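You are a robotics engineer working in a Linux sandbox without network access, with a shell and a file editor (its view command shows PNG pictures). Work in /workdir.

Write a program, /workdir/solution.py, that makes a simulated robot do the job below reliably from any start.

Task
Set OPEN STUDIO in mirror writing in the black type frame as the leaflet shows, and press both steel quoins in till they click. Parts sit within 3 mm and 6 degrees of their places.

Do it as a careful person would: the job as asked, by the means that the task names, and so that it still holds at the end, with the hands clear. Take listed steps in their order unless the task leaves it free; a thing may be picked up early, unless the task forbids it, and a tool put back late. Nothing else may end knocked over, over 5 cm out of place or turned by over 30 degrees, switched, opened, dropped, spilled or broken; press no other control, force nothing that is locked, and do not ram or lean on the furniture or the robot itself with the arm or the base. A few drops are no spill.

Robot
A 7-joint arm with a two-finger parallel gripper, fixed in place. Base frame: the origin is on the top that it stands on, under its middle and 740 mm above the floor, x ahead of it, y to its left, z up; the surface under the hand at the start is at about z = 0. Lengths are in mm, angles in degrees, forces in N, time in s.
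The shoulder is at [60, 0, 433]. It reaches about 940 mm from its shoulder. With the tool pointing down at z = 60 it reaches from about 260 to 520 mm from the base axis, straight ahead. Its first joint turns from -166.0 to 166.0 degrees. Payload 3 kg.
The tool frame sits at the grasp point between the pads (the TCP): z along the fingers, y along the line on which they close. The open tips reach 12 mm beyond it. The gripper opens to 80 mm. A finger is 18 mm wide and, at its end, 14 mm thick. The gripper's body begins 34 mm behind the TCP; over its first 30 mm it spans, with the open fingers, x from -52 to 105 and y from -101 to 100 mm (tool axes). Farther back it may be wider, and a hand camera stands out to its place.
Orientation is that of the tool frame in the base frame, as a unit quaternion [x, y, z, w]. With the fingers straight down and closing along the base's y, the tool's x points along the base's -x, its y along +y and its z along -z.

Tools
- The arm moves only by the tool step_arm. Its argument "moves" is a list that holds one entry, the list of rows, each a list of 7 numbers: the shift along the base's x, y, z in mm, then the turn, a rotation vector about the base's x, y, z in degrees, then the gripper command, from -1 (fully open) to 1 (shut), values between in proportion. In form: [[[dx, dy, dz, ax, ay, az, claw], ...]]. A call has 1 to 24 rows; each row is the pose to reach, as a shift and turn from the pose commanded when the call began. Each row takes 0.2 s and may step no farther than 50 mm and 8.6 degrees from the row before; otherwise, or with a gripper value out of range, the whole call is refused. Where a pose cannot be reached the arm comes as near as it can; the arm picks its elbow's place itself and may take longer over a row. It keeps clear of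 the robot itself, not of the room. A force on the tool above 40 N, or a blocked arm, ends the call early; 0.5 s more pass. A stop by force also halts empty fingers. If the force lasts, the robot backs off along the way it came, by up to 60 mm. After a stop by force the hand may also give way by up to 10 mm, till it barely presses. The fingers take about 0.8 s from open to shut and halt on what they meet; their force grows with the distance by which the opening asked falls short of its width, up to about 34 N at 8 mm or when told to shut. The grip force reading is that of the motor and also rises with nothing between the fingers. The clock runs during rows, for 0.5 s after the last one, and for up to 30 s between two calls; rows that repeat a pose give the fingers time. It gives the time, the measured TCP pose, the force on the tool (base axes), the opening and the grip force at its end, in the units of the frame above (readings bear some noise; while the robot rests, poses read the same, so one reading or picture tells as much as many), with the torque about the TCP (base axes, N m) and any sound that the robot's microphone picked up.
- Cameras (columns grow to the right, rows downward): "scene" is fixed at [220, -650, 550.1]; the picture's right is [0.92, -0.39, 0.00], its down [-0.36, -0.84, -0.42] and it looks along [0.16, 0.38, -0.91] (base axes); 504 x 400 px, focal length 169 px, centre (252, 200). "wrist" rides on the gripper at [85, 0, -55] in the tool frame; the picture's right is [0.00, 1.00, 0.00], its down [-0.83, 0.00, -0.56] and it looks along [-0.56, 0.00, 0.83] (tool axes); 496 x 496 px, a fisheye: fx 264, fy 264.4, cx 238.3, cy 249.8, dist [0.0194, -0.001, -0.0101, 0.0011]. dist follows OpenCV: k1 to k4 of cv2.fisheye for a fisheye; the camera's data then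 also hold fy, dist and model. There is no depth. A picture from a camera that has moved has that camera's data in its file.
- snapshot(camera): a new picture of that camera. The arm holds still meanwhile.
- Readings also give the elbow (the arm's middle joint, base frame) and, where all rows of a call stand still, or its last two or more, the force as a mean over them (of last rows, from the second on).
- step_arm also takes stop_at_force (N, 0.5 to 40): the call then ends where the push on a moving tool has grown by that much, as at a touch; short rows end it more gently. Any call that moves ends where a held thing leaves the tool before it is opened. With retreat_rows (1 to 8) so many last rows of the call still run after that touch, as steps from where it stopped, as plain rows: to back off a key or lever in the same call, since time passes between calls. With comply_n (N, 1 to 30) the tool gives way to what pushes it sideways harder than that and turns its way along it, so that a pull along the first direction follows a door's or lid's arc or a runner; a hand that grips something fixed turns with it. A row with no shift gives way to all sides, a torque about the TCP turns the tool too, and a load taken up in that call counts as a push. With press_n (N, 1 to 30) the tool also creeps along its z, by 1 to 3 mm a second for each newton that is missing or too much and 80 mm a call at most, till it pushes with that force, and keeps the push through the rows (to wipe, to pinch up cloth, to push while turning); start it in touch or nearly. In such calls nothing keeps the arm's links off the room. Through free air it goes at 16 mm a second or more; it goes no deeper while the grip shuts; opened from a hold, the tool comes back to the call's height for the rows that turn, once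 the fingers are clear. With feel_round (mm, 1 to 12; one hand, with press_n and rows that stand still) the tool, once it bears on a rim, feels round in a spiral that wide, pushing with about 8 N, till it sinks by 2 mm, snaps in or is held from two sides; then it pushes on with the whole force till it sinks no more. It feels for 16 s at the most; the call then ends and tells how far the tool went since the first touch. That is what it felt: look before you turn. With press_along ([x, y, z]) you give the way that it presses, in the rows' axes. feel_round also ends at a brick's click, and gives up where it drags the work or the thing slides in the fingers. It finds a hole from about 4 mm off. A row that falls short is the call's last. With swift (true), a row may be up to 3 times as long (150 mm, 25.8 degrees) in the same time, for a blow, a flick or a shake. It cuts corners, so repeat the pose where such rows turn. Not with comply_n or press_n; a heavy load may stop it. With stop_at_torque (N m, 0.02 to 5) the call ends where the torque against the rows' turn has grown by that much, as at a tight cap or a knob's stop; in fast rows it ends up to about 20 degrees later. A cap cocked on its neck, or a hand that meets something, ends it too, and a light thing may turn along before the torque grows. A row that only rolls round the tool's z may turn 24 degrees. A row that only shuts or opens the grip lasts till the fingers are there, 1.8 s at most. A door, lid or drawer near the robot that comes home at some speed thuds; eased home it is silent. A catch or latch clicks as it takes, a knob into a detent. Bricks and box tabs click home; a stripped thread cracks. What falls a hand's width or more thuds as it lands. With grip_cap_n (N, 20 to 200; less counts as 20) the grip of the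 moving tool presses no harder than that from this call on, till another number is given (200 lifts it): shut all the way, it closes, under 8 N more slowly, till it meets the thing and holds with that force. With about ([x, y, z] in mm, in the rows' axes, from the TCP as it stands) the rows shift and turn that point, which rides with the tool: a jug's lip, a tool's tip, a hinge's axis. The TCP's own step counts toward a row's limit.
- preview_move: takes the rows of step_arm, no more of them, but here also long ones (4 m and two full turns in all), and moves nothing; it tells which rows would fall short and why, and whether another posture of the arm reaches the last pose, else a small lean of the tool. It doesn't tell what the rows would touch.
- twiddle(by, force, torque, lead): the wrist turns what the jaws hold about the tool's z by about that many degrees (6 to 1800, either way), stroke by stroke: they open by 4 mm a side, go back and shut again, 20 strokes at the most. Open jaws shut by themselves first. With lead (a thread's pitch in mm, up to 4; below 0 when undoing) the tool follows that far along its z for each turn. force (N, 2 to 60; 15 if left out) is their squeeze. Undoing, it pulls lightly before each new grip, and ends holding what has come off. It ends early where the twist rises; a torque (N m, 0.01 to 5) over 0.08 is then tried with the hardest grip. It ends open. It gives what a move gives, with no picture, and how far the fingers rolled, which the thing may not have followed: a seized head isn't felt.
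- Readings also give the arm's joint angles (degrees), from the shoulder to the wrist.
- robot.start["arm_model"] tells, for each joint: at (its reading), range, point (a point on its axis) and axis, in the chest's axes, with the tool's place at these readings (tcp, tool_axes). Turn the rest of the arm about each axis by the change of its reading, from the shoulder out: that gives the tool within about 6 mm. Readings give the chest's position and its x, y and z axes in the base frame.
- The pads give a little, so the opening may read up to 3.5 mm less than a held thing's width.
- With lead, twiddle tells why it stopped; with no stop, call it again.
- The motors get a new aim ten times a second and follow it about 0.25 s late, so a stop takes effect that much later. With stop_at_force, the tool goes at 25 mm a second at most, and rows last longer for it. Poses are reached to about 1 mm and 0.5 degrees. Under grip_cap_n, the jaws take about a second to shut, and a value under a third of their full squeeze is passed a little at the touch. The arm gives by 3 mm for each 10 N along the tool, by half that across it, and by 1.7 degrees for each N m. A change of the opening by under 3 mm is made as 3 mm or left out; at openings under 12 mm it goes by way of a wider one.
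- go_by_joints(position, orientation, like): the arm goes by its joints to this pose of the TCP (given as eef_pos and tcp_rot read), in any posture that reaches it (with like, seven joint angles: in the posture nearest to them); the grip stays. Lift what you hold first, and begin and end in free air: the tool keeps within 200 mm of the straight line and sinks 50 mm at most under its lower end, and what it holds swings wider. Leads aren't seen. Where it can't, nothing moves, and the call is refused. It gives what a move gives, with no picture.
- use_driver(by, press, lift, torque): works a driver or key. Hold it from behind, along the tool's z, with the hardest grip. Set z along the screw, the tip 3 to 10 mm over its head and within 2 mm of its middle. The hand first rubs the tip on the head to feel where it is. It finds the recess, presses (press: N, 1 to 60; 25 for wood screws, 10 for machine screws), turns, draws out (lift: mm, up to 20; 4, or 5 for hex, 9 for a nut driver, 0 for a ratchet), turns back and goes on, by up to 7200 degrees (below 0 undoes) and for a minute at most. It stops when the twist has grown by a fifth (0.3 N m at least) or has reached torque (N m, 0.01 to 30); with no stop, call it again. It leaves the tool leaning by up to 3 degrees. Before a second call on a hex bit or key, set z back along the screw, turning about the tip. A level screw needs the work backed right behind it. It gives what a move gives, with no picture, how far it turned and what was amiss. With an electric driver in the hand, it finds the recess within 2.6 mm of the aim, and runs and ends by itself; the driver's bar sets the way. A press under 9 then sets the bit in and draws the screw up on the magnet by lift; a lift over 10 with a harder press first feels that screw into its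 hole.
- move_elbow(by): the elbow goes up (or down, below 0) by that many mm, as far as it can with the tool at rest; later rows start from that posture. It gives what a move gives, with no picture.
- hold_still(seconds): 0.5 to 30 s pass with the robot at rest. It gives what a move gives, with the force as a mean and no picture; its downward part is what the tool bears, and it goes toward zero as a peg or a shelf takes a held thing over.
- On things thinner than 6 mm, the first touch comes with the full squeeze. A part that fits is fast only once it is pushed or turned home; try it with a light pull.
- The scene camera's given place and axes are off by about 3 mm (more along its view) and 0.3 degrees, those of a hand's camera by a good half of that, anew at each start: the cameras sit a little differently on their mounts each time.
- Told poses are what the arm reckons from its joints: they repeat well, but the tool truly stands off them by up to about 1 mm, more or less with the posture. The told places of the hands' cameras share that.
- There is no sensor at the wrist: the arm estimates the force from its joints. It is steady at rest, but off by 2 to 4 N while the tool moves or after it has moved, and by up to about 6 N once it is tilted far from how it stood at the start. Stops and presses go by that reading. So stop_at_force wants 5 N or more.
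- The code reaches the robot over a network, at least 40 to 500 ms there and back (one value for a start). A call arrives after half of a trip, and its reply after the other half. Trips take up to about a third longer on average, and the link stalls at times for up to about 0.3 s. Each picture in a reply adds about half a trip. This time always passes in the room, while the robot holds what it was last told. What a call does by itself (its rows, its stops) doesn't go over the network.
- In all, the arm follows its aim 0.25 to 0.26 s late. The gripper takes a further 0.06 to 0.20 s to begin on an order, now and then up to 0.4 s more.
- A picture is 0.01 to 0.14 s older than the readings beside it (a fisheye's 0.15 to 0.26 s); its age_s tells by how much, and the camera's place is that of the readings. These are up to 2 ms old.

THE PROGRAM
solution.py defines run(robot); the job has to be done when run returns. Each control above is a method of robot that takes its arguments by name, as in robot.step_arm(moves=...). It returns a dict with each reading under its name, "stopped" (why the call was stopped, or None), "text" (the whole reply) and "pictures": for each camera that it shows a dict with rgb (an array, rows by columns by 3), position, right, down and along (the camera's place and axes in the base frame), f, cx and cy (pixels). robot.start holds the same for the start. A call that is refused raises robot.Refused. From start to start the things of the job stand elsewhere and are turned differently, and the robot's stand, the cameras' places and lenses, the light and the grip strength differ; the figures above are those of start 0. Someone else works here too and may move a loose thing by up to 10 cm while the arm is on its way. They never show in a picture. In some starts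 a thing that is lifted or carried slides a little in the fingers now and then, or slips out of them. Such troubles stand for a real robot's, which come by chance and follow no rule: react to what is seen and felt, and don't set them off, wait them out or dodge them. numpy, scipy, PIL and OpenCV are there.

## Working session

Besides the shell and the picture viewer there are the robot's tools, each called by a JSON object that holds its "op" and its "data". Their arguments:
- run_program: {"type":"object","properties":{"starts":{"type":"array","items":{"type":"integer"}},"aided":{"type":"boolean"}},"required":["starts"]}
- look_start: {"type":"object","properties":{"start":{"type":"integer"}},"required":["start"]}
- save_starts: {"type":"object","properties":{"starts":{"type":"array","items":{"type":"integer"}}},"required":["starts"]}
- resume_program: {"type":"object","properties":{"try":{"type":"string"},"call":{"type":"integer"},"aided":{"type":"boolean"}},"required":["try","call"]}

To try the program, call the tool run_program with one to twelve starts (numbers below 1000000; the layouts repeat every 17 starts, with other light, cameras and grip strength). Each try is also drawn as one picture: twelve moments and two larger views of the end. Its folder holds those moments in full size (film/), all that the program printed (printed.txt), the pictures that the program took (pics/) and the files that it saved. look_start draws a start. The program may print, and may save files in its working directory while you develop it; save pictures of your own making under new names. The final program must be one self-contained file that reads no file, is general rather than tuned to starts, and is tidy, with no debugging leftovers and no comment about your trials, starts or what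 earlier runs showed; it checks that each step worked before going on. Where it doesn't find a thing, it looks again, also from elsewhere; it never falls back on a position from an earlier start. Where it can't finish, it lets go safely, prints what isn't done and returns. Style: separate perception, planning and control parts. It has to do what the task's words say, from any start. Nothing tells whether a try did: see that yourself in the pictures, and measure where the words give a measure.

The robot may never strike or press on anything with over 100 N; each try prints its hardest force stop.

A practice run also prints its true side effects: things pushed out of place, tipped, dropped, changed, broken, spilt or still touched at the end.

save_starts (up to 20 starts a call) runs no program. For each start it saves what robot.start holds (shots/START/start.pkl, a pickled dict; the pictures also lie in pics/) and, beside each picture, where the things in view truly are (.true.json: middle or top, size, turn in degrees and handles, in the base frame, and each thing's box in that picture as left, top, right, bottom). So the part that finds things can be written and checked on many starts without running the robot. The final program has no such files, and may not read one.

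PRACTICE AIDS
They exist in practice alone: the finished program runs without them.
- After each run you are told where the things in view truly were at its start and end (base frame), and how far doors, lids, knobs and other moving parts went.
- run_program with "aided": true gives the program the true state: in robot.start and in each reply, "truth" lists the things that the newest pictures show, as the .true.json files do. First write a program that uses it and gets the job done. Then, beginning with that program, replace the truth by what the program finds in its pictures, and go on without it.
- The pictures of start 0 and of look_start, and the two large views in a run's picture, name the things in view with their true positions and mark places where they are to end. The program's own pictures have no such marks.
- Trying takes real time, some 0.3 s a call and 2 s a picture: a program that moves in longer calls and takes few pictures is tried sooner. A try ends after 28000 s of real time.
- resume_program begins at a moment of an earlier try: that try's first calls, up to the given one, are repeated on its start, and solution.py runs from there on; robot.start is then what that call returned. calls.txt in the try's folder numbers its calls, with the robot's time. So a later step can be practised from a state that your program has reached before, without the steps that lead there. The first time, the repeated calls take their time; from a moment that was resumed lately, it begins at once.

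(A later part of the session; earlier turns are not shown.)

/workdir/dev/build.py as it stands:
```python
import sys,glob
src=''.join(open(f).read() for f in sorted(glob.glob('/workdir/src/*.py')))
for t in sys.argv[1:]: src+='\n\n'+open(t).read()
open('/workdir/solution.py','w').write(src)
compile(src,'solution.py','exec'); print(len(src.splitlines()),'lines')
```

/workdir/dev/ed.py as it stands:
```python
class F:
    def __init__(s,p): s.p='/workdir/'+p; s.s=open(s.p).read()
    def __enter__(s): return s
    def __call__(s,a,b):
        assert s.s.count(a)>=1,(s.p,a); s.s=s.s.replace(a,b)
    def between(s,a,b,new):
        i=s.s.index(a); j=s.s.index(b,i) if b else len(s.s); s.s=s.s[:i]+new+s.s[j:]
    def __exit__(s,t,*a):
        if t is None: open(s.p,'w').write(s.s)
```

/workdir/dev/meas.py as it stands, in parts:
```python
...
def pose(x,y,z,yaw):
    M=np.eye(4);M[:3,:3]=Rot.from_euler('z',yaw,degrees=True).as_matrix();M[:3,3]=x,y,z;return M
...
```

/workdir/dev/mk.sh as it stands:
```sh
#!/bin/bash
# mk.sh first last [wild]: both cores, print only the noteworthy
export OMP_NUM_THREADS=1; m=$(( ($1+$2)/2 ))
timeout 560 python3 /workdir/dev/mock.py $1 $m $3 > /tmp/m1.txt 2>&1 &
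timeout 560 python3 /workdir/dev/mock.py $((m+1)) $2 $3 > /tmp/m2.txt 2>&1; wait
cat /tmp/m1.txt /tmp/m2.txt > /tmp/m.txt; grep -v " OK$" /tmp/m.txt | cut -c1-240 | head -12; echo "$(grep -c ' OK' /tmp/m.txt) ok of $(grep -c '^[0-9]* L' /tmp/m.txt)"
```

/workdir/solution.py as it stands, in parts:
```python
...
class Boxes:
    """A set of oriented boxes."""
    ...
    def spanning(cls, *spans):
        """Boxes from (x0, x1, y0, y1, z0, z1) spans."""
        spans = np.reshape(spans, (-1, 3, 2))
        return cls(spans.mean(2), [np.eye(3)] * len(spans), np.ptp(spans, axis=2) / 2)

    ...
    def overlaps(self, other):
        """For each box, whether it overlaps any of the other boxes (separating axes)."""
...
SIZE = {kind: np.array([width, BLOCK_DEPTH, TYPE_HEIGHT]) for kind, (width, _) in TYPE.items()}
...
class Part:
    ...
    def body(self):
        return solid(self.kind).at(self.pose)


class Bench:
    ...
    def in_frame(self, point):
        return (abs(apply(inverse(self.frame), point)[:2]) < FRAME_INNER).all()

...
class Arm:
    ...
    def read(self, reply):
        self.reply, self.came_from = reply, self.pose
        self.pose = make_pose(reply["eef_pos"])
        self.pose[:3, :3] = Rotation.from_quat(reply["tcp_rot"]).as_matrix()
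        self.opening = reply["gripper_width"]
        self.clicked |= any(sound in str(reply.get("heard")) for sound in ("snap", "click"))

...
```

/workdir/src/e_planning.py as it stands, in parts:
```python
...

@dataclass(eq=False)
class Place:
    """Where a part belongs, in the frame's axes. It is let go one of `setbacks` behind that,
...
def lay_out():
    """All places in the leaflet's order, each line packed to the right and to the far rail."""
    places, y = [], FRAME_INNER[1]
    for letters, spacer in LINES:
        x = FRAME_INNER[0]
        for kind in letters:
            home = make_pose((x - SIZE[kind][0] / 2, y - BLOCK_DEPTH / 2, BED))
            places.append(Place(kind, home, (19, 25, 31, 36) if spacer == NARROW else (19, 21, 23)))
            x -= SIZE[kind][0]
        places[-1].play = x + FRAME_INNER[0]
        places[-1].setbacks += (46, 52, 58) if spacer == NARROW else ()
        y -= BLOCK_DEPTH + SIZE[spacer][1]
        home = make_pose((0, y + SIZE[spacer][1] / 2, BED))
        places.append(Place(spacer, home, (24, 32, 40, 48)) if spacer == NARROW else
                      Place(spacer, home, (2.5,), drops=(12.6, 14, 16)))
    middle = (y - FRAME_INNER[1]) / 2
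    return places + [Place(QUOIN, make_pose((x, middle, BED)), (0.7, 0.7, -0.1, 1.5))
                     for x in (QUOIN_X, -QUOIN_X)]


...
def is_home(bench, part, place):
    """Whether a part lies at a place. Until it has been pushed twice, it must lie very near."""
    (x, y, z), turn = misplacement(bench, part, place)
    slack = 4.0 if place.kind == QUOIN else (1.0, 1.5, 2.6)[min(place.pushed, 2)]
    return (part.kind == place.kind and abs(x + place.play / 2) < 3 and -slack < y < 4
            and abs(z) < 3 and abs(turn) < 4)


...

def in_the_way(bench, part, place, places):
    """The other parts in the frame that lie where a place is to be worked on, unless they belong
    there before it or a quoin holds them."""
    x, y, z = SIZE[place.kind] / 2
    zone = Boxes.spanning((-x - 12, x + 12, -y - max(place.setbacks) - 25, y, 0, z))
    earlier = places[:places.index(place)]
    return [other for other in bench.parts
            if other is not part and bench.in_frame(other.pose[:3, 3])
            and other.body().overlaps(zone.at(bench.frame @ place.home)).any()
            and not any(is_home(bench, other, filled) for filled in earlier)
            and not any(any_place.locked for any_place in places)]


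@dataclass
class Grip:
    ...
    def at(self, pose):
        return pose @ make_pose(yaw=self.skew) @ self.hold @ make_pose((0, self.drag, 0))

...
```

{"op": "resume_program", "data": {"try": "062_start809", "call": 372}}

```text
start 809: the program ran to its end; ended at 1190 s after 383 calls; force stops 0; side effects: none; picture: runs/064_start809/film.png
truly, at the start (base frame, mm): type frame middle [468.0, 340.0, 9.0], turned 161.0 degrees; leaf block middle [280.0, 315.0, 17.0], turned 0.0 degrees; letter o block middle [200.0, 315.0, 17.0], turned -1.0 degrees; letter p block middle [229.0, 230.0, 17.0], turned 170.0 degrees; letter e block middle [280.0, 395.0, 17.0], turned 4.0 degrees; letter n block middle [200.0, 395.0, 17.0], turned -5.0 degrees; leaf block middle [640.0, 230.0, 17.0], turned 0.0 degrees; letter s block middle [280.0, 235.0, 17.0], turned 4.0 degrees; letter t block middle [120.0, 315.0, 17.0], turned -4.0 degrees; letter u block middle [700.0, 230.0, 17.0], turned 1.0 degrees; letter d block middle [120.0, 395.0, 17.0], turned 1.0 degrees; letter i block middle [175.0, 228.0, 17.0], turned -11.0 degrees; letter o block middle [786.0, 247.0, 17.0], turned 176.0 degrees; narrow spacer bar middle [705.0, 295.0, 13.0], turned 0.0 degrees; wide spacer bar middle [705.0, 345.0, 13.0], turned 0.0 degrees; spring quoin middle [650.0, 400.0, 14.0], turned 0.0 degrees
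truly, at the end (base frame, mm): type frame middle [467.0, 340.0, 9.0], turned 161.0 degrees; leaf block middle [387.0, 317.0, 15.0], turned -19.0 degrees; letter o block middle [412.0, 308.0, 15.0], turned -19.0 degrees; letter p block middle [440.0, 299.0, 15.0], turned 161.0 degrees; letter e block middle [462.0, 291.0, 15.0], turned 161.0 degrees; letter n block middle [488.0, 282.0, 15.0], turned 161.0 degrees; leaf block middle [515.0, 273.0, 15.0], turned -19.0 degrees; letter s block middle [406.0, 367.0, 15.0], turned 161.0 degrees; letter t block middle [431.0, 359.0, 15.0], turned 161.0 degrees; letter u block middle [456.0, 350.0, 15.0], turned 161.0 degrees; letter d block middle [484.0, 341.0, 15.0], turned 161.0 degrees; letter i block middle [505.0, 334.0, 15.0], turned -19.0 degrees; letter o block middle [527.0, 326.0, 15.0], turned 161.0 degrees; narrow spacer bar middle [460.0, 320.0, 11.0], turned -19.0 degrees; wide spacer bar middle [479.0, 373.0, 11.0], turned -19.0 degrees; spring quoin middle [448.0, 406.0, 12.0], turned -19.0 degrees
Trying again, as the quoin part met something in the frame.
Trying again, as the quoin part met something in the frame.
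Trying again, as the quoin part met something in the frame.
OPEN STUDIO is set and both quoins have clicked.
```

```bash
cd /workdir && awk '/== place 13 /{p=1} p' runs/064_start809/dev.txt | grep "== place\|held\|SLID\|lower\|TROUBLE\|review.*F(\|FRAMEMOVED\|push_home.*F\|press_in.*STOP\|EXTRA" | cut -c1-150; for r in 052 055 056 062; do echo $r $(cat runs/${r}_*/printed.txt | grep -c "quoin part met") of $(ls -d runs/${r}_* | wc -l); done
```

```text
== place 13 wide spacer (0.0,-34.7,3.0|0.0)
   held wide spacer (-1.0,-0.4,0.1|0.0,0.2,0.2) 0.87
242  1001s lower F1.2,-36.3,39.2 f 1.4,0.9,-1.4 w 14.9   
   review wiF(-1.3,-36.9,2.9|-0.4) UF(14.0,-5.8,3.0|-0.0) DF(-15.8,-5.8,3.0|-0.0)
246  1006s push_home F1.6,-36.5,83.2 f 2.3,-0.4,0.1 w 0.0   
249  1013s push_home F-1.6,-55.8,23.3 f 3.2,0.3,0.0 w 0.0   
250  1015s push_home F-1.8,-51.8,23.4 f 2.4,-2.2,1.1 w 0.0   
251  1016s push_home F-1.1,-52.9,22.6 f 2.2,-1.1,0.7 w 0.0   
   review wiF(-0.2,-35.0,2.9|-0.0)
== place 14 quoin (38.8,-55.7,3.0|0.0)
   held quoin (-0.2,0.4,0.2|-0.2,0.0,0.0) 0.95
267  1038s lower F38.7,-56.4,34.1 f 1.1,1.4,0.9 w 45.6 STOP stopped in row 8: GUARD  
TROUBLE the quoin part met something in the frame
   held quoin (-1.0,0.2,0.1|-0.1,0.0,-0.0) 0.96
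273  1044s lower F40.4,-57.0,34.8 f 1.8,0.5,-0.3 w 45.6 STOP stopped in row 8: GUARD  
277  1052s lower 256.1,405.5,25.1 f -0.7,0.8,-1.3 w 45.6   
   review wiF(0.0,-34.7,3.0|0.0) qu(-2.1,0.1,0.0|-0.1)
   held quoin (-0.4,0.1,0.1|-0.2,0.0,0.0) 0.93
299  1080s lower F38.1,-56.3,33.5 f 1.1,-0.6,-1.8 w 45.6 STOP stopped in row 9: GUARD  
TROUBLE the quoin part met something in the frame
   held quoin (0.2,-0.2,0.2|-0.1,0.1,0.0) 0.93
306  1087s lower F39.4,-57.9,36.0 f 3.6,1.4,0.5 w 45.6 STOP stopped in row 8: GUARD  
311  1096s lower 257.3,405.7,25.4 f -0.5,1.3,-0.7 w 45.6   
   review naF(-1.8,21.0,3.0|0.0) wiF(-0.0,-34.7,3.0|0.0) qu(-2.4,0.2,0.0|0.6)
   held quoin (-1.0,0.2,-0.1|0.1,0.0,0.0) 0.91
333  1123s lower F39.7,-55.3,35.7 f 2.5,1.6,-2.6 w 45.3 STOP stopped in row 8: GUARD  
TROUBLE the quoin part met something in the frame
   held quoin (0.5,-0.9,-0.1|-0.0,0.0,0.0) 0.94
340  1131s lower F40.2,-54.9,26.7 f 3.2,1.2,0.1 w 45.3 STOP stopped in row 11: GUARD  
   review quF(39.6,-57.2,2.9|0.4)
349  1144s press_in F39.4,-57.2,33.6 f 1.5,-0.3,-0.2 w 0.0 STOP stopped in row 9: GUARD EXTRA {'heard': 'snap'} 
   review naF(0.4,21.5,3.0|-0.1) quF(39.0,-56.1,2.9|-0.1)
== place 15 quoin (-38.8,-55.7,3.0|0.0)
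   SLID quoin (-0.6,-2.0,-0.0|-0.1,0.0,0.0) 0.94
367  1169s lower F-38.4,-52.9,27.0 f 1.5,-0.3,0.6 w 45.3   
   review quF(-39.3,-57.0,2.9|-0.2)
375  1181s press_in F-39.5,-57.9,33.6 f 2.1,0.6,1.8 w 0.0 STOP stopped in row 10: GUARD EXTRA {'heard': 'snap'} 
   review quF(-39.0,-56.2,2.9|0.2)
   review wiF(-0.0,-34.7,3.0|0.0) quF(38.8,-55.7,3.0|-0.0)
052 1 of 12
055 3 of 12
056 1 of 12
062 3 of 12
```

```bash
cd /workdir && for d in $(grep -l "quoin part met" runs/*/dev.txt); do echo -n "$(echo $d | cut -d/ -f2): "; awk '/== place 14 /{p=1} p' $d | grep "== place\| lower F\| land F.*STOP" | sed 's/== place.*/|/; s/.* \(lower\|land\) F\([^ ]*\) .*/\2/' | tr '\n' ' ' | cut -c1-230; echo; done | tail -20; echo; cat runs/0[3-6]*/dev.txt | grep -c "== place 1[45]"
```

```text
026_start204: | 39.5,-55.5,26.1 39.4,-55.6,24.2 | -38.0,-56.7,25.0 

026_start213: | 39.4,-57.5,33.6 38.6,-55.8,25.1 | -38.7,-57.3,24.8 

029_start234: | 37.7,-56.0,24.0 | -39.1,-58.5,36.4 -39.9,-58.5,37.5 -40.0,-56.6,24.2 

031_start253: | 39.5,-55.7,26.5 39.3,-56.4,24.9 | -38.7,-55.2,26.2 

034_start273: | 39.1,-58.1,30.1 | -39.5,-55.9,42.2 -38.4,-56.3,42.5 -39.1,-56.5,24.5 

036_start305: | 38.4,-56.7,34.6 39.2,-56.5,34.8 38.8,-58.2,26.7 | -39.1,-54.0,27.3 

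050_start118: | 39.1,-56.9,35.1 39.3,-56.3,34.1 39.9,-57.4,26.9 | -38.7,-51.6,28.4 

050_start541: | 38.9,-56.4,25.3 | -39.1,-57.6,37.6 -38.8,-58.1,37.3 -39.5,-59.1,26.2 

061_start382: | 39.3,-54.7,40.7 37.8,-54.0,40.9 39.6,-56.2,25.6 | -39.4,-54.8,27.4 

064_start809: | 38.7,-56.4,34.1 40.4,-57.0,34.8 38.1,-56.3,33.5 39.4,-57.9,36.0 39.7,-55.3,35.7 40.2,-54.9,26.7 | -38.4,-52.9,27.0 


33
```

```bash
cd /workdir && python3 - <<'EOF'
exec(open('/workdir/dev/ed.py').read())
with F('src/e_planning.py') as f:
    f('(0.7, 0.7, -0.1, 1.5))','(0.5, -0.3, 1.3, 0.3, -1, 2))')
    f.between('def in_the_way(','@dataclass\nclass Grip:','''def in_the_way(bench, part, place, places):
    """The other parts in the frame that lie where a place is to be worked on, unless they belong
    there before it. Once a quoin is locked, nothing is taken out."""
    x, y, z = SIZE[place.kind] / 2
    zone = Boxes.spanning((-x - 12, x + 12, -y - max(place.setbacks) - 25, y, 0, z))
    earlier, locked = places[:places.index(place)], any(other.locked for other in places)
    return [other for other in bench.parts
            if not locked and other is not part and bench.in_frame(other.pose[:3, 3])
            and other.body().overlaps(zone.at(bench.frame @ place.home)).any()
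            and not any(is_home(bench, other, filled) for filled in earlier)]


''')
EOF
python3 dev/build.py; awk 'length>100' solution.py; MS=2 bash dev/mk.sh 0 13 >/dev/null; cut -c1-170 /tmp/m.txt
```

```text
2368 lines
0 L0 41s 553 OK MS leaf0/1->out
1 L1 375s 457 FAIL Stopped: the P part could not be set.['P', 'T'] MS P2/8->out P could not be set x1;
2 L2 36s 535 OK MS P2/3->in
7 L7 43s 536 OK MS O1/2->in P met something in frame x1;
8 L8 507s 540 FAIL Trying again, as the leaf part was not where it had been.
Stopped: the E part could not be set.['E', 'D'] MS E3/9->in E could not be set x1;
```

```bash
cd /workdir && pkill -f mock.py; bash dev/mk.sh 0 19; rm -rf src_bak12; cp -r src src_bak12; python3 dev/build.py; cp solution.py final_065.py; grep -n -i "start [0-9]\|trial\|debug\|earlier run\|truth\|open(" solution.py | head; awk 'length>100' solution.py
```

```text
6 L6 32s 477 OK quoin did not click x1;
20 ok of 20
2368 lines
```

{"op": "run_program", "data": {"starts": [812,813,814,815,816,819,821,823,824,825,826,827]}}

```text
start 812: the program ran to its end; ended at 930 s after 551 calls; force stops 0; side effects: none; picture: runs/065_start812/film.png
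truly, at the start (base frame, mm): type frame middle [448.0, 335.0, 9.0], turned 84.0 degrees; leaf block middle [280.0, 315.0, 17.0], turned 0.0 degrees; letter o block middle [200.0, 315.0, 17.0], turned -1.0 degrees; letter p block middle [178.0, 257.0, 17.0], turned 5.0 degrees; letter e block middle [280.0, 395.0, 17.0], turned 4.0 degrees; letter n block middle [200.0, 395.0, 17.0], turned -5.0 degrees; leaf block middle [640.0, 230.0, 17.0], turned 0.0 degrees; letter s block middle [280.0, 235.0, 17.0], turned 4.0 degrees; letter t block middle [120.0, 315.0, 17.0], turned -4.0 degrees; letter u block middle [788.0, 239.0, 17.0], turned 55.0 degrees; letter d block middle [120.0, 395.0, 17.0], turned 1.0 degrees; letter i block middle [96.0, 230.0, 17.0], turned 124.0 degrees; letter o block middle [722.0, 135.0, 12.0], turned 105.0 degrees; narrow spacer bar middle [705.0, 295.0, 13.0], turned 0.0 degrees; wide spacer bar middle [705.0, 345.0, 13.0], turned 0.0 degrees; spring quoin middle [650.0, 400.0, 14.0], turned 0.0 degrees
truly, at the end (base frame, mm): type frame middle [447.0, 336.0, 9.0], turned 84.0 degrees; leaf block middle [406.0, 409.0, 15.0], turned -96.0 degrees; letter o block middle [404.0, 382.0, 15.0], turned -96.0 degrees; letter p block middle [401.0, 353.0, 15.0], turned 84.0 degrees; letter e block middle [398.0, 330.0, 15.0], turned 84.0 degrees; letter n block middle [396.0, 302.0, 15.0], turned 84.0 degrees; leaf block middle [393.0, 274.0, 15.0], turned 84.0 degrees; letter s block middle [460.0, 401.0, 15.0], turned 84.0 degrees; letter t block middle [457.0, 375.0, 15.0], turned 84.0 degrees; letter u block middle [455.0, 349.0, 15.0], turned 84.0 degrees; letter d block middle [452.0, 319.0, 15.0], turned 84.0 degrees; letter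 i block middle [449.0, 297.0, 15.0], turned 84.0 degrees; letter o block middle [447.0, 273.0, 15.0], turned 84.0 degrees; narrow spacer bar middle [426.0, 338.0, 11.0], turned 84.0 degrees; wide spacer bar middle [482.0, 332.0, 11.0], turned 84.0 degrees; spring quoin middle [507.0, 369.0, 12.0], turned 84.0 degrees
OPEN STUDIO is set and both quoins have clicked.

start 813: the program ran to its end; ended at 841 s after 559 calls; force stops 0; side effects: none; picture: runs/065_start813/film.png
truly, at the start (base frame, mm): type frame middle [99.0, 534.0, 9.0], turned 44.0 degrees; leaf block middle [-25.0, 421.0, 17.0], turned 45.0 degrees; letter o block middle [-81.0, 364.0, 17.0], turned 44.0 degrees; letter p block middle [-6.0, 317.0, 17.0], turned 0.0 degrees; letter e block middle [-81.0, 477.0, 17.0], turned 49.0 degrees; letter n block middle [-138.0, 421.0, 17.0], turned 40.0 degrees; leaf block middle [290.0, 615.0, 17.0], turned 45.0 degrees; letter s block middle [32.0, 364.0, 17.0], turned 49.0 degrees; letter t block middle [-138.0, 308.0, 17.0], turned 41.0 degrees; letter u block middle [423.0, 629.0, 12.0], turned -67.0 degrees; letter d block middle [-194.0, 364.0, 17.0], turned 46.0 degrees; letter i block middle [-81.0, 251.0, 17.0], turned 40.0 degrees; letter o block middle [404.0, 730.0, 17.0], turned 163.0 degrees; narrow spacer bar middle [290.0, 707.0, 13.0], turned 45.0 degrees; wide spacer bar middle [255.0, 742.0, 13.0], turned 45.0 degrees; spring quoin middle [177.0, 742.0, 14.0], turned 45.0 degrees
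truly, at the end (base frame, mm): type frame middle [98.0, 535.0, 9.0], turned 44.0 degrees; leaf block middle [115.0, 617.0, 15.0], turned 44.0 degrees; letter o block middle [95.0, 598.0, 15.0], turned 44.0 degrees; letter p block middle [74.0, 577.0, 15.0], turned 44.0 degrees; letter e block middle [57.0, 561.0, 15.0], turned 44.0 degrees; letter n block middle [37.0, 542.0, 15.0], turned 44.0 degrees; leaf block middle [17.0, 522.0, 15.0], turned 44.0 degrees; letter s block middle [150.0, 576.0, 15.0], turned 44.0 degrees; letter t block middle [132.0, 558.0, 15.0], turned 44.0 degrees; letter u block middle [113.0, 540.0, 15.0], turned 44.0 degrees; letter d block middle [91.0, 519.0, 15.0], turned 44.0 degrees; letter i block middle [75.0, 504.0, 15.0], turned 44.0 degrees; letter o block middle [58.0, 487.0, 15.0], turned -136.0 degrees; narrow spacer bar middle [83.0, 549.0, 11.0], turned 44.0 degrees; wide spacer bar middle [123.0, 509.0, 11.0], turned 44.0 degrees; spring quoin middle [166.0, 521.0, 12.0], turned 43.0 degrees
OPEN STUDIO is set and both quoins have clicked.

start 814: the program ran to its end; ended at 1189 s after 621 calls; force stops 0; side effects: none; picture: runs/065_start814/film.png
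truly, at the start (base frame, mm): type frame middle [330.0, -83.0, 9.0], turned -88.0 degrees; leaf block middle [315.0, 120.0, 17.0], turned -90.0 degrees; letter o block middle [315.0, 200.0, 17.0], turned -91.0 degrees; letter p block middle [242.0, 234.0, 17.0], turned -79.0 degrees; letter e block middle [395.0, 120.0, 17.0], turned -86.0 degrees; letter n block middle [395.0, 200.0, 17.0], turned -95.0 degrees; leaf block middle [230.0, -240.0, 17.0], turned -90.0 degrees; letter s block middle [235.0, 120.0, 17.0], turned -86.0 degrees; letter t block middle [315.0, 280.0, 17.0], turned -94.0 degrees; letter u block middle [149.0, -314.0, 12.0], turned 75.0 degrees; letter d block middle [395.0, 280.0, 17.0], turned -89.0 degrees; letter i block middle [253.0, 184.0, 17.0], turned 131.0 degrees; letter o block middle [252.0, -422.0, 17.0], turned -158.0 degrees; narrow spacer bar middle [295.0, -305.0, 13.0], turned -90.0 degrees; wide spacer bar middle [345.0, -305.0, 13.0], turned -90.0 degrees; spring quoin middle [400.0, -250.0, 14.0], turned -90.0 degrees
truly, at the end (base frame, mm): type frame middle [328.0, -46.0, 9.0], turned -90.0 degrees; leaf block middle [376.0, -115.0, 15.0], turned -90.0 degrees; letter o block middle [376.0, -87.0, 15.0], turned -90.0 degrees; letter p block middle [376.0, -58.0, 15.0], turned -90.0 degrees; letter e block middle [376.0, -35.0, 15.0], turned -90.0 degrees; letter n block middle [376.0, -7.0, 15.0], turned -90.0 degrees; leaf block middle [376.0, 22.0, 15.0], turned -90.0 degrees; letter s block middle [322.0, -112.0, 15.0], turned -90.0 degrees; letter t block middle [322.0, -86.0, 15.0], turned -90.0 degrees; letter u block middle [322.0, -60.0, 15.0], turned -90.0 degrees; letter d block middle [322.0,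 -30.0, 15.0], turned -90.0 degrees; letter i block middle [321.0, -8.0, 15.0], turned 90.0 degrees; letter o block middle [321.0, 16.0, 15.0], turned -90.0 degrees; narrow spacer bar middle [349.0, -47.0, 11.0], turned -90.0 degrees; wide spacer bar middle [292.0, -46.0, 11.0], turned -90.0 degrees; spring quoin middle [271.0, -85.0, 12.0], turned -90.0 degrees
Trying again, as the frame was not where it had been.
Trying again, as the N part slipped out.
Trying again, as the fingers met something beside the U part.
Trying again, as the fingers met something beside the U part.
OPEN STUDIO is set and both quoins have clicked.

start 815: the program ran to its end; ended at 909 s after 566 calls; force stops 0; side effects: none; picture: runs/065_start815/film.png
truly, at the start (base frame, mm): type frame middle [525.0, -119.0, 9.0], turned 108.0 degrees; leaf block middle [421.0, 25.0, 17.0], turned -45.0 degrees; letter o block middle [364.0, 81.0, 17.0], turned -46.0 degrees; letter p block middle [308.0, 25.0, 17.0], turned -49.0 degrees; letter e block middle [477.0, 82.0, 17.0], turned -41.0 degrees; letter n block middle [421.0, 138.0, 17.0], turned -50.0 degrees; leaf block middle [615.0, -290.0, 17.0], turned -45.0 degrees; letter s block middle [364.0, -32.0, 17.0], turned -41.0 degrees; letter t block middle [308.0, 138.0, 17.0], turned -49.0 degrees; letter u block middle [564.0, -444.0, 12.0], turned -150.0 degrees; letter d block middle [364.0, 195.0, 17.0], turned -44.0 degrees; letter i block middle [240.0, 59.0, 17.0], turned -165.0 degrees; letter o block middle [692.0, -326.0, 17.0], turned -129.0 degrees; narrow spacer bar middle [707.0, -290.0, 13.0], turned -45.0 degrees; wide spacer bar middle [743.0, -254.0, 13.0], turned -45.0 degrees; spring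 quoin middle [743.0, -176.0, 14.0], turned -45.0 degrees
truly, at the end (base frame, mm): type frame middle [525.0, -119.0, 9.0], turned 108.0 degrees; leaf block middle [458.0, -68.0, 15.0], turned -72.0 degrees; letter o block middle [467.0, -94.0, 15.0], turned -72.0 degrees; letter p block middle [475.0, -121.0, 15.0], turned 108.0 degrees; letter e block middle [483.0, -144.0, 15.0], turned 108.0 degrees; letter n block middle [491.0, -170.0, 15.0], turned 108.0 degrees; leaf block middle [500.0, -197.0, 15.0], turned -72.0 degrees; letter s block middle [510.0, -54.0, 15.0], turned 108.0 degrees; letter t block middle [518.0, -78.0, 15.0], turned 108.0 degrees; letter u block middle [526.0, -103.0, 15.0], turned 108.0 degrees; letter d block middle [535.0, -132.0, 15.0], turned 108.0 degrees; letter i block middle [542.0, -153.0, 15.0], turned 108.0 degrees; letter o block middle [550.0, -176.0, 15.0], turned -72.0 degrees; narrow spacer bar middle [505.0, -125.0, 11.0], turned -72.0 degrees; wide spacer bar middle [558.0, -108.0, 11.0], turned -72.0 degrees; spring quoin middle [567.0, -64.0, 12.0], turned -72.0 degrees
Trying again, as the O part was not where it had been.
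Trying again, as the quoin part met something in the frame.
OPEN STUDIO is set and both quoins have clicked.

start 816: the program ran to its end; ended at 902 s after 600 calls; force stops 0; side effects: none; picture: runs/065_start816/film.png
truly, at the start (base frame, mm): type frame middle [311.0, -456.0, 9.0], turned -89.0 degrees; leaf block middle [321.0, -280.0, 17.0], turned -90.0 degrees; letter o block middle [321.0, -200.0, 17.0], turned -91.0 degrees; letter p block middle [241.0, -201.0, 17.0], turned -94.0 degrees; letter e block middle [401.0, -280.0, 17.0], turned -86.0 degrees; letter n block middle [401.0, -200.0, 17.0], turned -95.0 degrees; leaf block middle [230.0, -640.0, 17.0], turned -90.0 degrees; letter s block middle [241.0, -281.0, 17.0], turned -86.0 degrees; letter t block middle [321.0, -120.0, 17.0], turned -94.0 degrees; letter u block middle [105.0, -710.0, 12.0], turned 114.0 degrees; letter d block middle [401.0, -120.0, 17.0], turned -89.0 degrees; letter i block middle [165.0, -210.0, 12.0], turned 157.0 degrees; letter o block middle [230.0, -760.0, 17.0], turned -91.0 degrees; narrow spacer bar middle [295.0, -705.0, 13.0], turned -90.0 degrees; wide spacer bar middle [345.0, -705.0, 13.0], turned -90.0 degrees; spring quoin middle [400.0, -650.0, 14.0], turned -90.0 degrees
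truly, at the end (base frame, mm): type frame middle [314.0, -455.0, 9.0], turned -90.0 degrees; leaf block middle [363.0, -524.0, 15.0], turned -90.0 degrees; letter o block middle [362.0, -497.0, 15.0], turned -90.0 degrees; letter p block middle [362.0, -468.0, 15.0], turned -90.0 degrees; letter e block middle [362.0, -444.0, 15.0], turned -90.0 degrees; letter n block middle [362.0, -416.0, 15.0], turned -90.0 degrees; leaf block middle [362.0, -388.0, 15.0], turned -90.0 degrees; letter s block middle [309.0, -522.0, 15.0], turned -90.0 degrees; letter t block middle [308.0, -496.0, 15.0], turned -90.0 degrees; letter u block middle [308.0, -469.0, 15.0], turned -90.0 degrees; letter d block middle [308.0, -439.0, 15.0], turned -90.0 degrees; letter i block middle [308.0, -417.0, 15.0], turned 90.0 degrees; letter o block middle [308.0, -394.0, 15.0], turned -90.0 degrees; narrow spacer bar middle [335.0, -456.0, 11.0], turned -90.0 degrees; wide spacer bar middle [279.0, -456.0, 11.0], turned -90.0 degrees; spring quoin middle [258.0, -495.0, 12.0], turned -90.0 degrees
Trying again, as the E part slipped out.
Trying again, as the quoin part met something in the frame.
OPEN STUDIO is set and both quoins have clicked.

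start 819: the program ran to its end; ended at 1789 s after 979 calls; force stops 0; side effects: none; picture: runs/065_start819/film.png
truly, at the start (base frame, mm): type frame middle [355.0, -54.0, 9.0], turned -92.0 degrees; leaf block middle [328.0, 117.0, 17.0], turned -89.0 degrees; letter o block middle [326.0, 197.0, 17.0], turned -90.0 degrees; letter p block middle [246.0, 195.0, 17.0], turned -92.0 degrees; letter e block middle [408.0, 119.0, 17.0], turned -85.0 degrees; letter n block middle [406.0, 199.0, 17.0], turned -93.0 degrees; leaf block middle [217.0, -242.0, 17.0], turned -87.0 degrees; letter s block middle [248.0, 115.0, 17.0], turned -85.0 degrees; letter t block middle [324.0, 277.0, 17.0], turned -93.0 degrees; letter u block middle [221.0, -302.0, 17.0], turned -86.0 degrees; letter d block middle [404.0, 279.0, 17.0], turned -87.0 degrees; letter i block middle [212.0, 293.0, 17.0], turned -178.0 degrees; letter o block middle [243.0, -357.0, 17.0], turned -16.0 degrees; narrow spacer bar middle [286.0, -304.0, 13.0], turned -87.0 degrees; wide spacer bar middle [336.0, -301.0, 13.0], turned -87.0 degrees; spring quoin middle [388.0, -243.0, 14.0], turned -87.0 degrees
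truly, at the end (base frame, mm): type frame middle [355.0, -54.0, 9.0], turned -92.0 degrees; leaf block middle [400.0, -124.0, 15.0], turned -92.0 degrees; letter o block middle [401.0, -97.0, 15.0], turned -92.0 degrees; letter p block middle [402.0, -68.0, 15.0], turned -92.0 degrees; letter e block middle [403.0, -44.0, 15.0], turned -92.0 degrees; letter n block middle [404.0, -17.0, 15.0], turned -92.0 degrees; leaf block middle [405.0, 12.0, 15.0], turned -92.0 degrees; letter s block middle [346.0, -120.0, 15.0], turned -92.0 degrees; letter t block middle [341.0, 125.0, 17.0], turned 71.0 degrees; letter u block middle [221.0, -302.0, 17.0], turned -86.0 degrees; letter d block middle [404.0, 279.0, 17.0], turned -87.0 degrees; letter i block middle [212.0, 293.0, 17.0], turned -178.0 degrees; letter o block middle [243.0, -357.0, 17.0], turned -16.0 degrees; narrow spacer bar middle [376.0, -54.0, 11.0], turned -92.0 degrees; wide spacer bar middle [336.0, -301.0, 13.0], turned -87.0 degrees; spring quoin middle [388.0, -243.0, 14.0], turned -87.0 degrees
Trying again, as the leaf part was not where it had been.
Trying again, as the T part slipped out.
Trying again, as the arm did not get through.
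Stopped: no T part was found.
Not done: T, U, D, I, O, wide spacer, quoin, quoin

start 821: the program ran to its end; ended at 827 s after 542 calls; force stops 0; side effects: none; picture: runs/065_start821/film.png
truly, at the start (base frame, mm): type frame middle [366.0, -448.0, 9.0], turned -87.0 degrees; leaf block middle [315.0, -280.0, 17.0], turned -90.0 degrees; letter o block middle [315.0, -200.0, 17.0], turned -91.0 degrees; letter p block middle [235.0, -200.0, 17.0], turned -94.0 degrees; letter e block middle [395.0, -280.0, 17.0], turned -86.0 degrees; letter n block middle [395.0, -200.0, 17.0], turned -95.0 degrees; leaf block middle [232.0, -647.0, 17.0], turned -89.0 degrees; letter s block middle [235.0, -280.0, 17.0], turned -86.0 degrees; letter t block middle [315.0, -120.0, 17.0], turned -94.0 degrees; letter u block middle [233.0, -707.0, 17.0], turned -88.0 degrees; letter d block middle [395.0, -120.0, 17.0], turned -89.0 degrees; letter i block middle [215.0, -154.0, 17.0], turned 53.0 degrees; letter o block middle [145.0, -747.0, 12.0], turned -86.0 degrees; narrow spacer bar middle [299.0, -710.0, 13.0], turned -89.0 degrees; wide spacer bar middle [349.0, -709.0, 13.0], turned -89.0 degrees; spring quoin middle [402.0, -652.0, 14.0], turned -89.0 degrees
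truly, at the end (base frame, mm): type frame middle [366.0, -448.0, 9.0], turned -87.0 degrees; leaf block middle [417.0, -514.0, 15.0], turned -87.0 degrees; letter o block middle [416.0, -487.0, 15.0], turned -87.0 degrees; letter p block middle [414.0, -458.0, 15.0], turned -87.0 degrees; letter e block middle [413.0, -434.0, 15.0], turned -87.0 degrees; letter n block middle [412.0, -407.0, 15.0], turned -87.0 degrees; leaf block middle [410.0, -378.0, 15.0], turned -87.0 degrees; letter s block middle [363.0, -515.0, 15.0], turned -87.0 degrees; letter t block middle [362.0, -489.0, 15.0], turned -87.0 degrees; letter u block middle [361.0, -463.0, 15.0], turned -87.0 degrees; letter d block middle [359.0, -433.0, 15.0], turned -87.0 degrees; letter i block middle [358.0, -411.0, 15.0], turned 93.0 degrees; letter o block middle [357.0, -387.0, 15.0], turned -87.0 degrees; narrow spacer bar middle [387.0, -447.0, 11.0], turned -87.0 degrees; wide spacer bar middle [331.0, -450.0, 11.0], turned -87.0 degrees; spring quoin middle [311.0, -490.0, 12.0], turned -87.0 degrees
Trying again, as the E part was not where it had been.
OPEN STUDIO is set and both quoins have clicked.

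start 823: the program ran to its end; ended at 978 s after 561 calls; force stops 0; side effects: none; picture: runs/065_start823/film.png
truly, at the start (base frame, mm): type frame middle [462.0, 342.0, 9.0], turned 0.0 degrees; leaf block middle [280.0, 315.0, 17.0], turned 0.0 degrees; letter o block middle [200.0, 315.0, 17.0], turned -1.0 degrees; letter p block middle [228.0, 251.0, 17.0], turned 40.0 degrees; letter e block middle [280.0, 395.0, 17.0], turned 4.0 degrees; letter n block middle [200.0, 395.0, 17.0], turned -5.0 degrees; leaf block middle [640.0, 230.0, 17.0], turned 0.0 degrees; letter s block middle [280.0, 235.0, 17.0], turned 4.0 degrees; letter t block middle [120.0, 315.0, 17.0], turned -4.0 degrees; letter u block middle [700.0, 230.0, 17.0], turned 1.0 degrees; letter d block middle [120.0, 395.0, 17.0], turned 1.0 degrees; letter i block middle [120.0, 235.0, 17.0], turned -5.0 degrees; letter o block middle [747.0, 134.0, 12.0], turned 112.0 degrees; narrow spacer bar middle [705.0, 295.0, 13.0], turned 0.0 degrees; wide spacer bar middle [705.0, 345.0, 13.0], turned 0.0 degrees; spring quoin middle [650.0, 400.0, 14.0], turned 0.0 degrees
truly, at the end (base frame, mm): type frame middle [462.0, 343.0, 9.0], turned 1.0 degrees; leaf block middle [530.0, 392.0, 15.0], turned 1.0 degrees; letter o block middle [502.0, 392.0, 15.0], turned 1.0 degrees; letter p block middle [473.0, 391.0, 15.0], turned 1.0 degrees; letter e block middle [450.0, 391.0, 15.0], turned 1.0 degrees; letter n block middle [422.0, 391.0, 15.0], turned 1.0 degrees; leaf block middle [393.0, 390.0, 15.0], turned 1.0 degrees; letter s block middle [528.0, 338.0, 15.0], turned 1.0 degrees; letter t block middle [502.0, 337.0, 15.0], turned 1.0 degrees; letter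 u block middle [476.0, 337.0, 15.0], turned 1.0 degrees; letter d block middle [446.0, 337.0, 15.0], turned 1.0 degrees; letter i block middle [423.0, 337.0, 15.0], turned 1.0 degrees; letter o block middle [400.0, 336.0, 15.0], turned -180.0 degrees; narrow spacer bar middle [460.0, 364.0, 11.0], turned 1.0 degrees; wide spacer bar middle [462.0, 308.0, 11.0], turned 1.0 degrees; spring quoin middle [501.0, 287.0, 12.0], turned 0.0 degrees
Trying again, as the E part was not where it had been.
Trying again, as the leaf part met something in the frame.
OPEN STUDIO is set and both quoins have clicked.

start 824: the program ran to its end; ended at 971 s after 588 calls; force stops 2, the hardest at 40 N; side effects: none; picture: runs/065_start824/film.png
truly, at the start (base frame, mm): type frame middle [333.0, -152.0, 9.0], turned -87.0 degrees; leaf block middle [316.0, 12.0, 17.0], turned -94.0 degrees; letter o block middle [322.0, 92.0, 17.0], turned -95.0 degrees; letter p block middle [231.0, 120.0, 17.0], turned 75.0 degrees; letter e block middle [396.0, 6.0, 17.0], turned -90.0 degrees; letter n block middle [402.0, 86.0, 17.0], turned -99.0 degrees; leaf block middle [230.0, -340.0, 17.0], turned -90.0 degrees; letter s block middle [237.0, 17.0, 17.0], turned -90.0 degrees; letter t block middle [328.0, 171.0, 17.0], turned -98.0 degrees; letter u block middle [104.0, -406.0, 12.0], turned -141.0 degrees; letter d block middle [407.0, 166.0, 17.0], turned -93.0 degrees; letter i block middle [271.0, 178.0, 17.0], turned -87.0 degrees; letter o block middle [254.0, -523.0, 17.0], turned -51.0 degrees; narrow spacer bar middle [295.0, -405.0, 13.0], turned -90.0 degrees; wide spacer bar middle [345.0, -405.0, 13.0], turned -90.0 degrees; spring quoin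 middle [400.0, -350.0, 14.0], turned -90.0 degrees
truly, at the end (base frame, mm): type frame middle [334.0, -151.0, 9.0], turned -87.0 degrees; leaf block middle [386.0, -218.0, 15.0], turned -87.0 degrees; letter o block middle [384.0, -190.0, 15.0], turned -87.0 degrees; letter p block middle [383.0, -161.0, 15.0], turned -87.0 degrees; letter e block middle [382.0, -138.0, 15.0], turned -87.0 degrees; letter n block middle [380.0, -110.0, 15.0], turned -87.0 degrees; leaf block middle [379.0, -82.0, 15.0], turned -87.0 degrees; letter s block middle [332.0, -218.0, 15.0], turned -87.0 degrees; letter t block middle [330.0, -192.0, 15.0], turned -87.0 degrees; letter u block middle [329.0, -166.0, 15.0], turned -87.0 degrees; letter d block middle [327.0, -136.0, 15.0], turned -87.0 degrees; letter i block middle [326.0, -114.0, 15.0], turned -87.0 degrees; letter o block middle [325.0, -91.0, 15.0], turned -87.0 degrees; narrow spacer bar middle [355.0, -150.0, 11.0], turned -87.0 degrees; wide spacer bar middle [299.0, -153.0, 11.0], turned -87.0 degrees; spring quoin middle [280.0, -193.0, 12.0], turned -87.0 degrees
Trying again, as the I part slipped out.
OPEN STUDIO is set and both quoins have clicked.

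start 825: the program ran to its end; ended at 781 s after 513 calls; force stops 0; side effects: none; picture: runs/065_start825/film.png
truly, at the start (base frame, mm): type frame middle [451.0, -36.0, 9.0], turned 49.0 degrees; leaf block middle [350.0, 96.0, 17.0], turned -45.0 degrees; letter o block middle [293.0, 152.0, 17.0], turned -46.0 degrees; letter p block middle [244.0, 83.0, 17.0], turned 176.0 degrees; letter e block middle [407.0, 152.0, 17.0], turned -41.0 degrees; letter n block middle [350.0, 209.0, 17.0], turned -50.0 degrees; leaf block middle [545.0, -219.0, 17.0], turned -45.0 degrees; letter s block middle [293.0, 39.0, 17.0], turned -41.0 degrees; letter t block middle [237.0, 209.0, 17.0], turned -49.0 degrees; letter u block middle [526.0, -339.0, 12.0], turned 21.0 degrees; letter d block middle [293.0, 265.0, 17.0], turned -44.0 degrees; letter i block middle [211.0, 140.0, 17.0], turned 26.0 degrees; letter o block middle [660.0, -307.0, 17.0], turned -97.0 degrees; narrow spacer bar middle [636.0, -219.0, 13.0], turned -45.0 degrees; wide spacer bar middle [672.0, -184.0, 13.0], turned -45.0 degrees; spring quoin middle [672.0, -106.0, 14.0], turned -45.0 degrees
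truly, at the end (base frame, mm): type frame middle [450.0, -36.0, 9.0], turned 49.0 degrees; leaf block middle [459.0, 48.0, 15.0], turned -131.0 degrees; letter o block middle [441.0, 27.0, 15.0], turned -131.0 degrees; letter p block middle [422.0, 5.0, 15.0], turned 49.0 degrees; letter e block middle [407.0, -13.0, 15.0], turned 49.0 degrees; letter n block middle [389.0, -34.0, 15.0], turned 49.0 degrees; leaf block middle [371.0, -55.0, 15.0], turned 49.0 degrees; letter s block middle [498.0, 10.0, 15.0], turned 49.0 degrees; letter t block middle [482.0, -9.0, 15.0], turned 49.0 degrees; letter u block middle [464.0, -29.0, 15.0], turned 49.0 degrees; letter d block middle [445.0, -52.0, 15.0], turned 49.0 degrees; letter i block middle [430.0, -69.0, 15.0], turned -131.0 degrees; letter o block middle [415.0, -86.0, 15.0], turned -131.0 degrees; narrow spacer bar middle [435.0, -22.0, 11.0], turned 49.0 degrees; wide spacer bar middle [477.0, -59.0, 11.0], turned 49.0 degrees; spring quoin middle [519.0, -43.0, 12.0], turned 49.0 degrees
Trying again, as the narrow spacer part met something in the frame.
OPEN STUDIO is set and both quoins have clicked.

start 826: the program ran to its end; ended at 1171 s after 667 calls; force stops 0; side effects: none; picture: runs/065_start826/film.png
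truly, at the start (base frame, mm): type frame middle [468.0, 340.0, 9.0], turned 161.0 degrees; leaf block middle [280.0, 315.0, 17.0], turned 0.0 degrees; letter o block middle [200.0, 315.0, 17.0], turned -1.0 degrees; letter p block middle [229.0, 230.0, 17.0], turned 170.0 degrees; letter e block middle [280.0, 395.0, 17.0], turned 4.0 degrees; letter n block middle [200.0, 395.0, 17.0], turned -5.0 degrees; leaf block middle [640.0, 230.0, 17.0], turned 0.0 degrees; letter s block middle [280.0, 235.0, 17.0], turned 4.0 degrees; letter t block middle [120.0, 315.0, 17.0], turned -4.0 degrees; letter u block middle [700.0, 230.0, 17.0], turned 1.0 degrees; letter d block middle [120.0, 395.0, 17.0], turned 1.0 degrees; letter i block middle [175.0, 228.0, 17.0], turned -11.0 degrees; letter o block middle [786.0, 247.0, 17.0], turned 176.0 degrees; narrow spacer bar middle [705.0, 295.0, 13.0], turned 0.0 degrees; wide spacer bar middle [705.0, 345.0, 13.0], turned 0.0 degrees; spring quoin middle [650.0, 400.0, 14.0], turned 0.0 degrees
truly, at the end (base frame, mm): type frame middle [468.0, 340.0, 9.0], turned 161.0 degrees; leaf block middle [387.0, 317.0, 15.0], turned -19.0 degrees; letter o block middle [413.0, 308.0, 15.0], turned -19.0 degrees; letter p block middle [440.0, 299.0, 15.0], turned 161.0 degrees; letter e block middle [463.0, 291.0, 15.0], turned 161.0 degrees; letter n block middle [489.0, 282.0, 15.0], turned 161.0 degrees; leaf block middle [517.0, 273.0, 15.0], turned -19.0 degrees; letter s block middle [407.0, 367.0, 15.0], turned 161.0 degrees; letter t block middle [431.0, 359.0, 15.0], turned 161.0 degrees; letter u block middle [456.0, 350.0, 15.0], turned 161.0 degrees; letter d block middle [484.0, 341.0, 15.0], turned 161.0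 degrees; letter i block middle [506.0, 334.0, 15.0], turned -19.0 degrees; letter o block middle [527.0, 326.0, 15.0], turned 161.0 degrees; narrow spacer bar middle [462.0, 320.0, 11.0], turned -19.0 degrees; wide spacer bar middle [479.0, 373.0, 11.0], turned -19.0 degrees; spring quoin middle [449.0, 406.0, 12.0], turned -19.0 degrees
Trying again, as the narrow spacer part cannot be reached.
Trying again, as the quoin part met something in the frame.
Trying again, as the quoin part met something in the frame.
OPEN STUDIO is set and both quoins have clicked.

start 827: the program ran to its end; ended at 1120 s after 628 calls; force stops 0; side effects: none; picture: runs/065_start827/film.png
truly, at the start (base frame, mm): type frame middle [274.0, 197.0, 9.0], turned 60.0 degrees; leaf block middle [138.0, 308.0, 17.0], turned -45.0 degrees; letter o block middle [81.0, 364.0, 17.0], turned -46.0 degrees; letter p block middle [25.0, 308.0, 17.0], turned -49.0 degrees; letter e block middle [194.0, 364.0, 17.0], turned -41.0 degrees; letter n block middle [138.0, 421.0, 17.0], turned -50.0 degrees; leaf block middle [332.0, -7.0, 17.0], turned -45.0 degrees; letter s block middle [81.0, 251.0, 17.0], turned -41.0 degrees; letter t block middle [25.0, 421.0, 17.0], turned -49.0 degrees; letter u block middle [313.0, -113.0, 12.0], turned -71.0 degrees; letter d block middle [81.0, 477.0, 17.0], turned -44.0 degrees; letter i block middle [-37.0, 339.0, 17.0], turned 24.0 degrees; letter o block middle [459.0, -108.0, 17.0], turned 69.0 degrees; narrow spacer bar middle [424.0, -7.0, 13.0], turned -45.0 degrees; wide spacer bar middle [460.0, 28.0, 13.0], turned -45.0 degrees; spring quoin middle [460.0, 106.0, 14.0], turned -45.0 degrees
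truly, at the end (base frame, mm): type frame middle [273.0, 198.0, 9.0], turned 60.0 degrees; leaf block middle [266.0, 282.0, 15.0], turned -120.0 degrees; letter o block middle [252.0, 258.0, 15.0], turned -120.0 degrees; letter p block middle [238.0, 233.0, 15.0], turned 60.0 degrees; letter e block middle [226.0, 213.0, 15.0], turned 60.0 degrees; letter n block middle [212.0, 189.0, 15.0], turned 60.0 degrees; leaf block middle [197.0, 163.0, 15.0], turned 60.0 degrees; letter s block middle [311.0, 252.0, 15.0], turned 60.0 degrees; letter t block middle [298.0, 230.0, 15.0], turned 60.0 degrees; letter u block middle [285.0, 207.0, 15.0], turned 60.0 degrees; letter d block middle [270.0, 182.0, 15.0], turned 60.0 degrees; letter i block middle [259.0, 162.0, 15.0], turned -120.0 degrees; letter o block middle [247.0, 142.0, 15.0], turned 60.0 degrees; narrow spacer bar middle [255.0, 210.0, 11.0], turned 60.0 degrees; wide spacer bar middle [303.0, 181.0, 11.0], turned 60.0 degrees; spring quoin middle [341.0, 204.0, 12.0], turned 60.0 degrees
Trying again, as the fingers met something beside the P part.
Trying again, as the P part slipped out.
Trying again, as the leaf part was not where it had been.
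Trying again, as the T part slipped out.
OPEN STUDIO is set and both quoins have clicked.
```

```bash
cd /workdir; ls; cmp solution.py final_065.py && echo same; wc -l solution.py; ls runs/065_start819; cat runs/065_start819/printed.txt
```

```text
dev
final_033.py
final_052.py
final_055.py
final_056.py
final_062.py
final_065.py
pics
runs
shots
solution.py
src
src_bak1
src_bak10
src_bak11
src_bak12
src_bak2
src_bak3
src_bak4
src_bak5
src_bak6
src_bak7
src_bak8
src_bak9
src_bak9_pre
start0
u3.txt
u6a.txt
u6b.txt
ua.txt
ub.txt
v
same
2368 solution.py
calls.txt
film
film.png
pics
printed.txt
solution.py
Trying again, as the leaf part was not where it had been.
Trying again, as the T part slipped out.
Trying again, as the arm did not get through.
Stopped: no T part was found.
Not done: T, U, D, I, O, wide spacer, quoin, quoin
```

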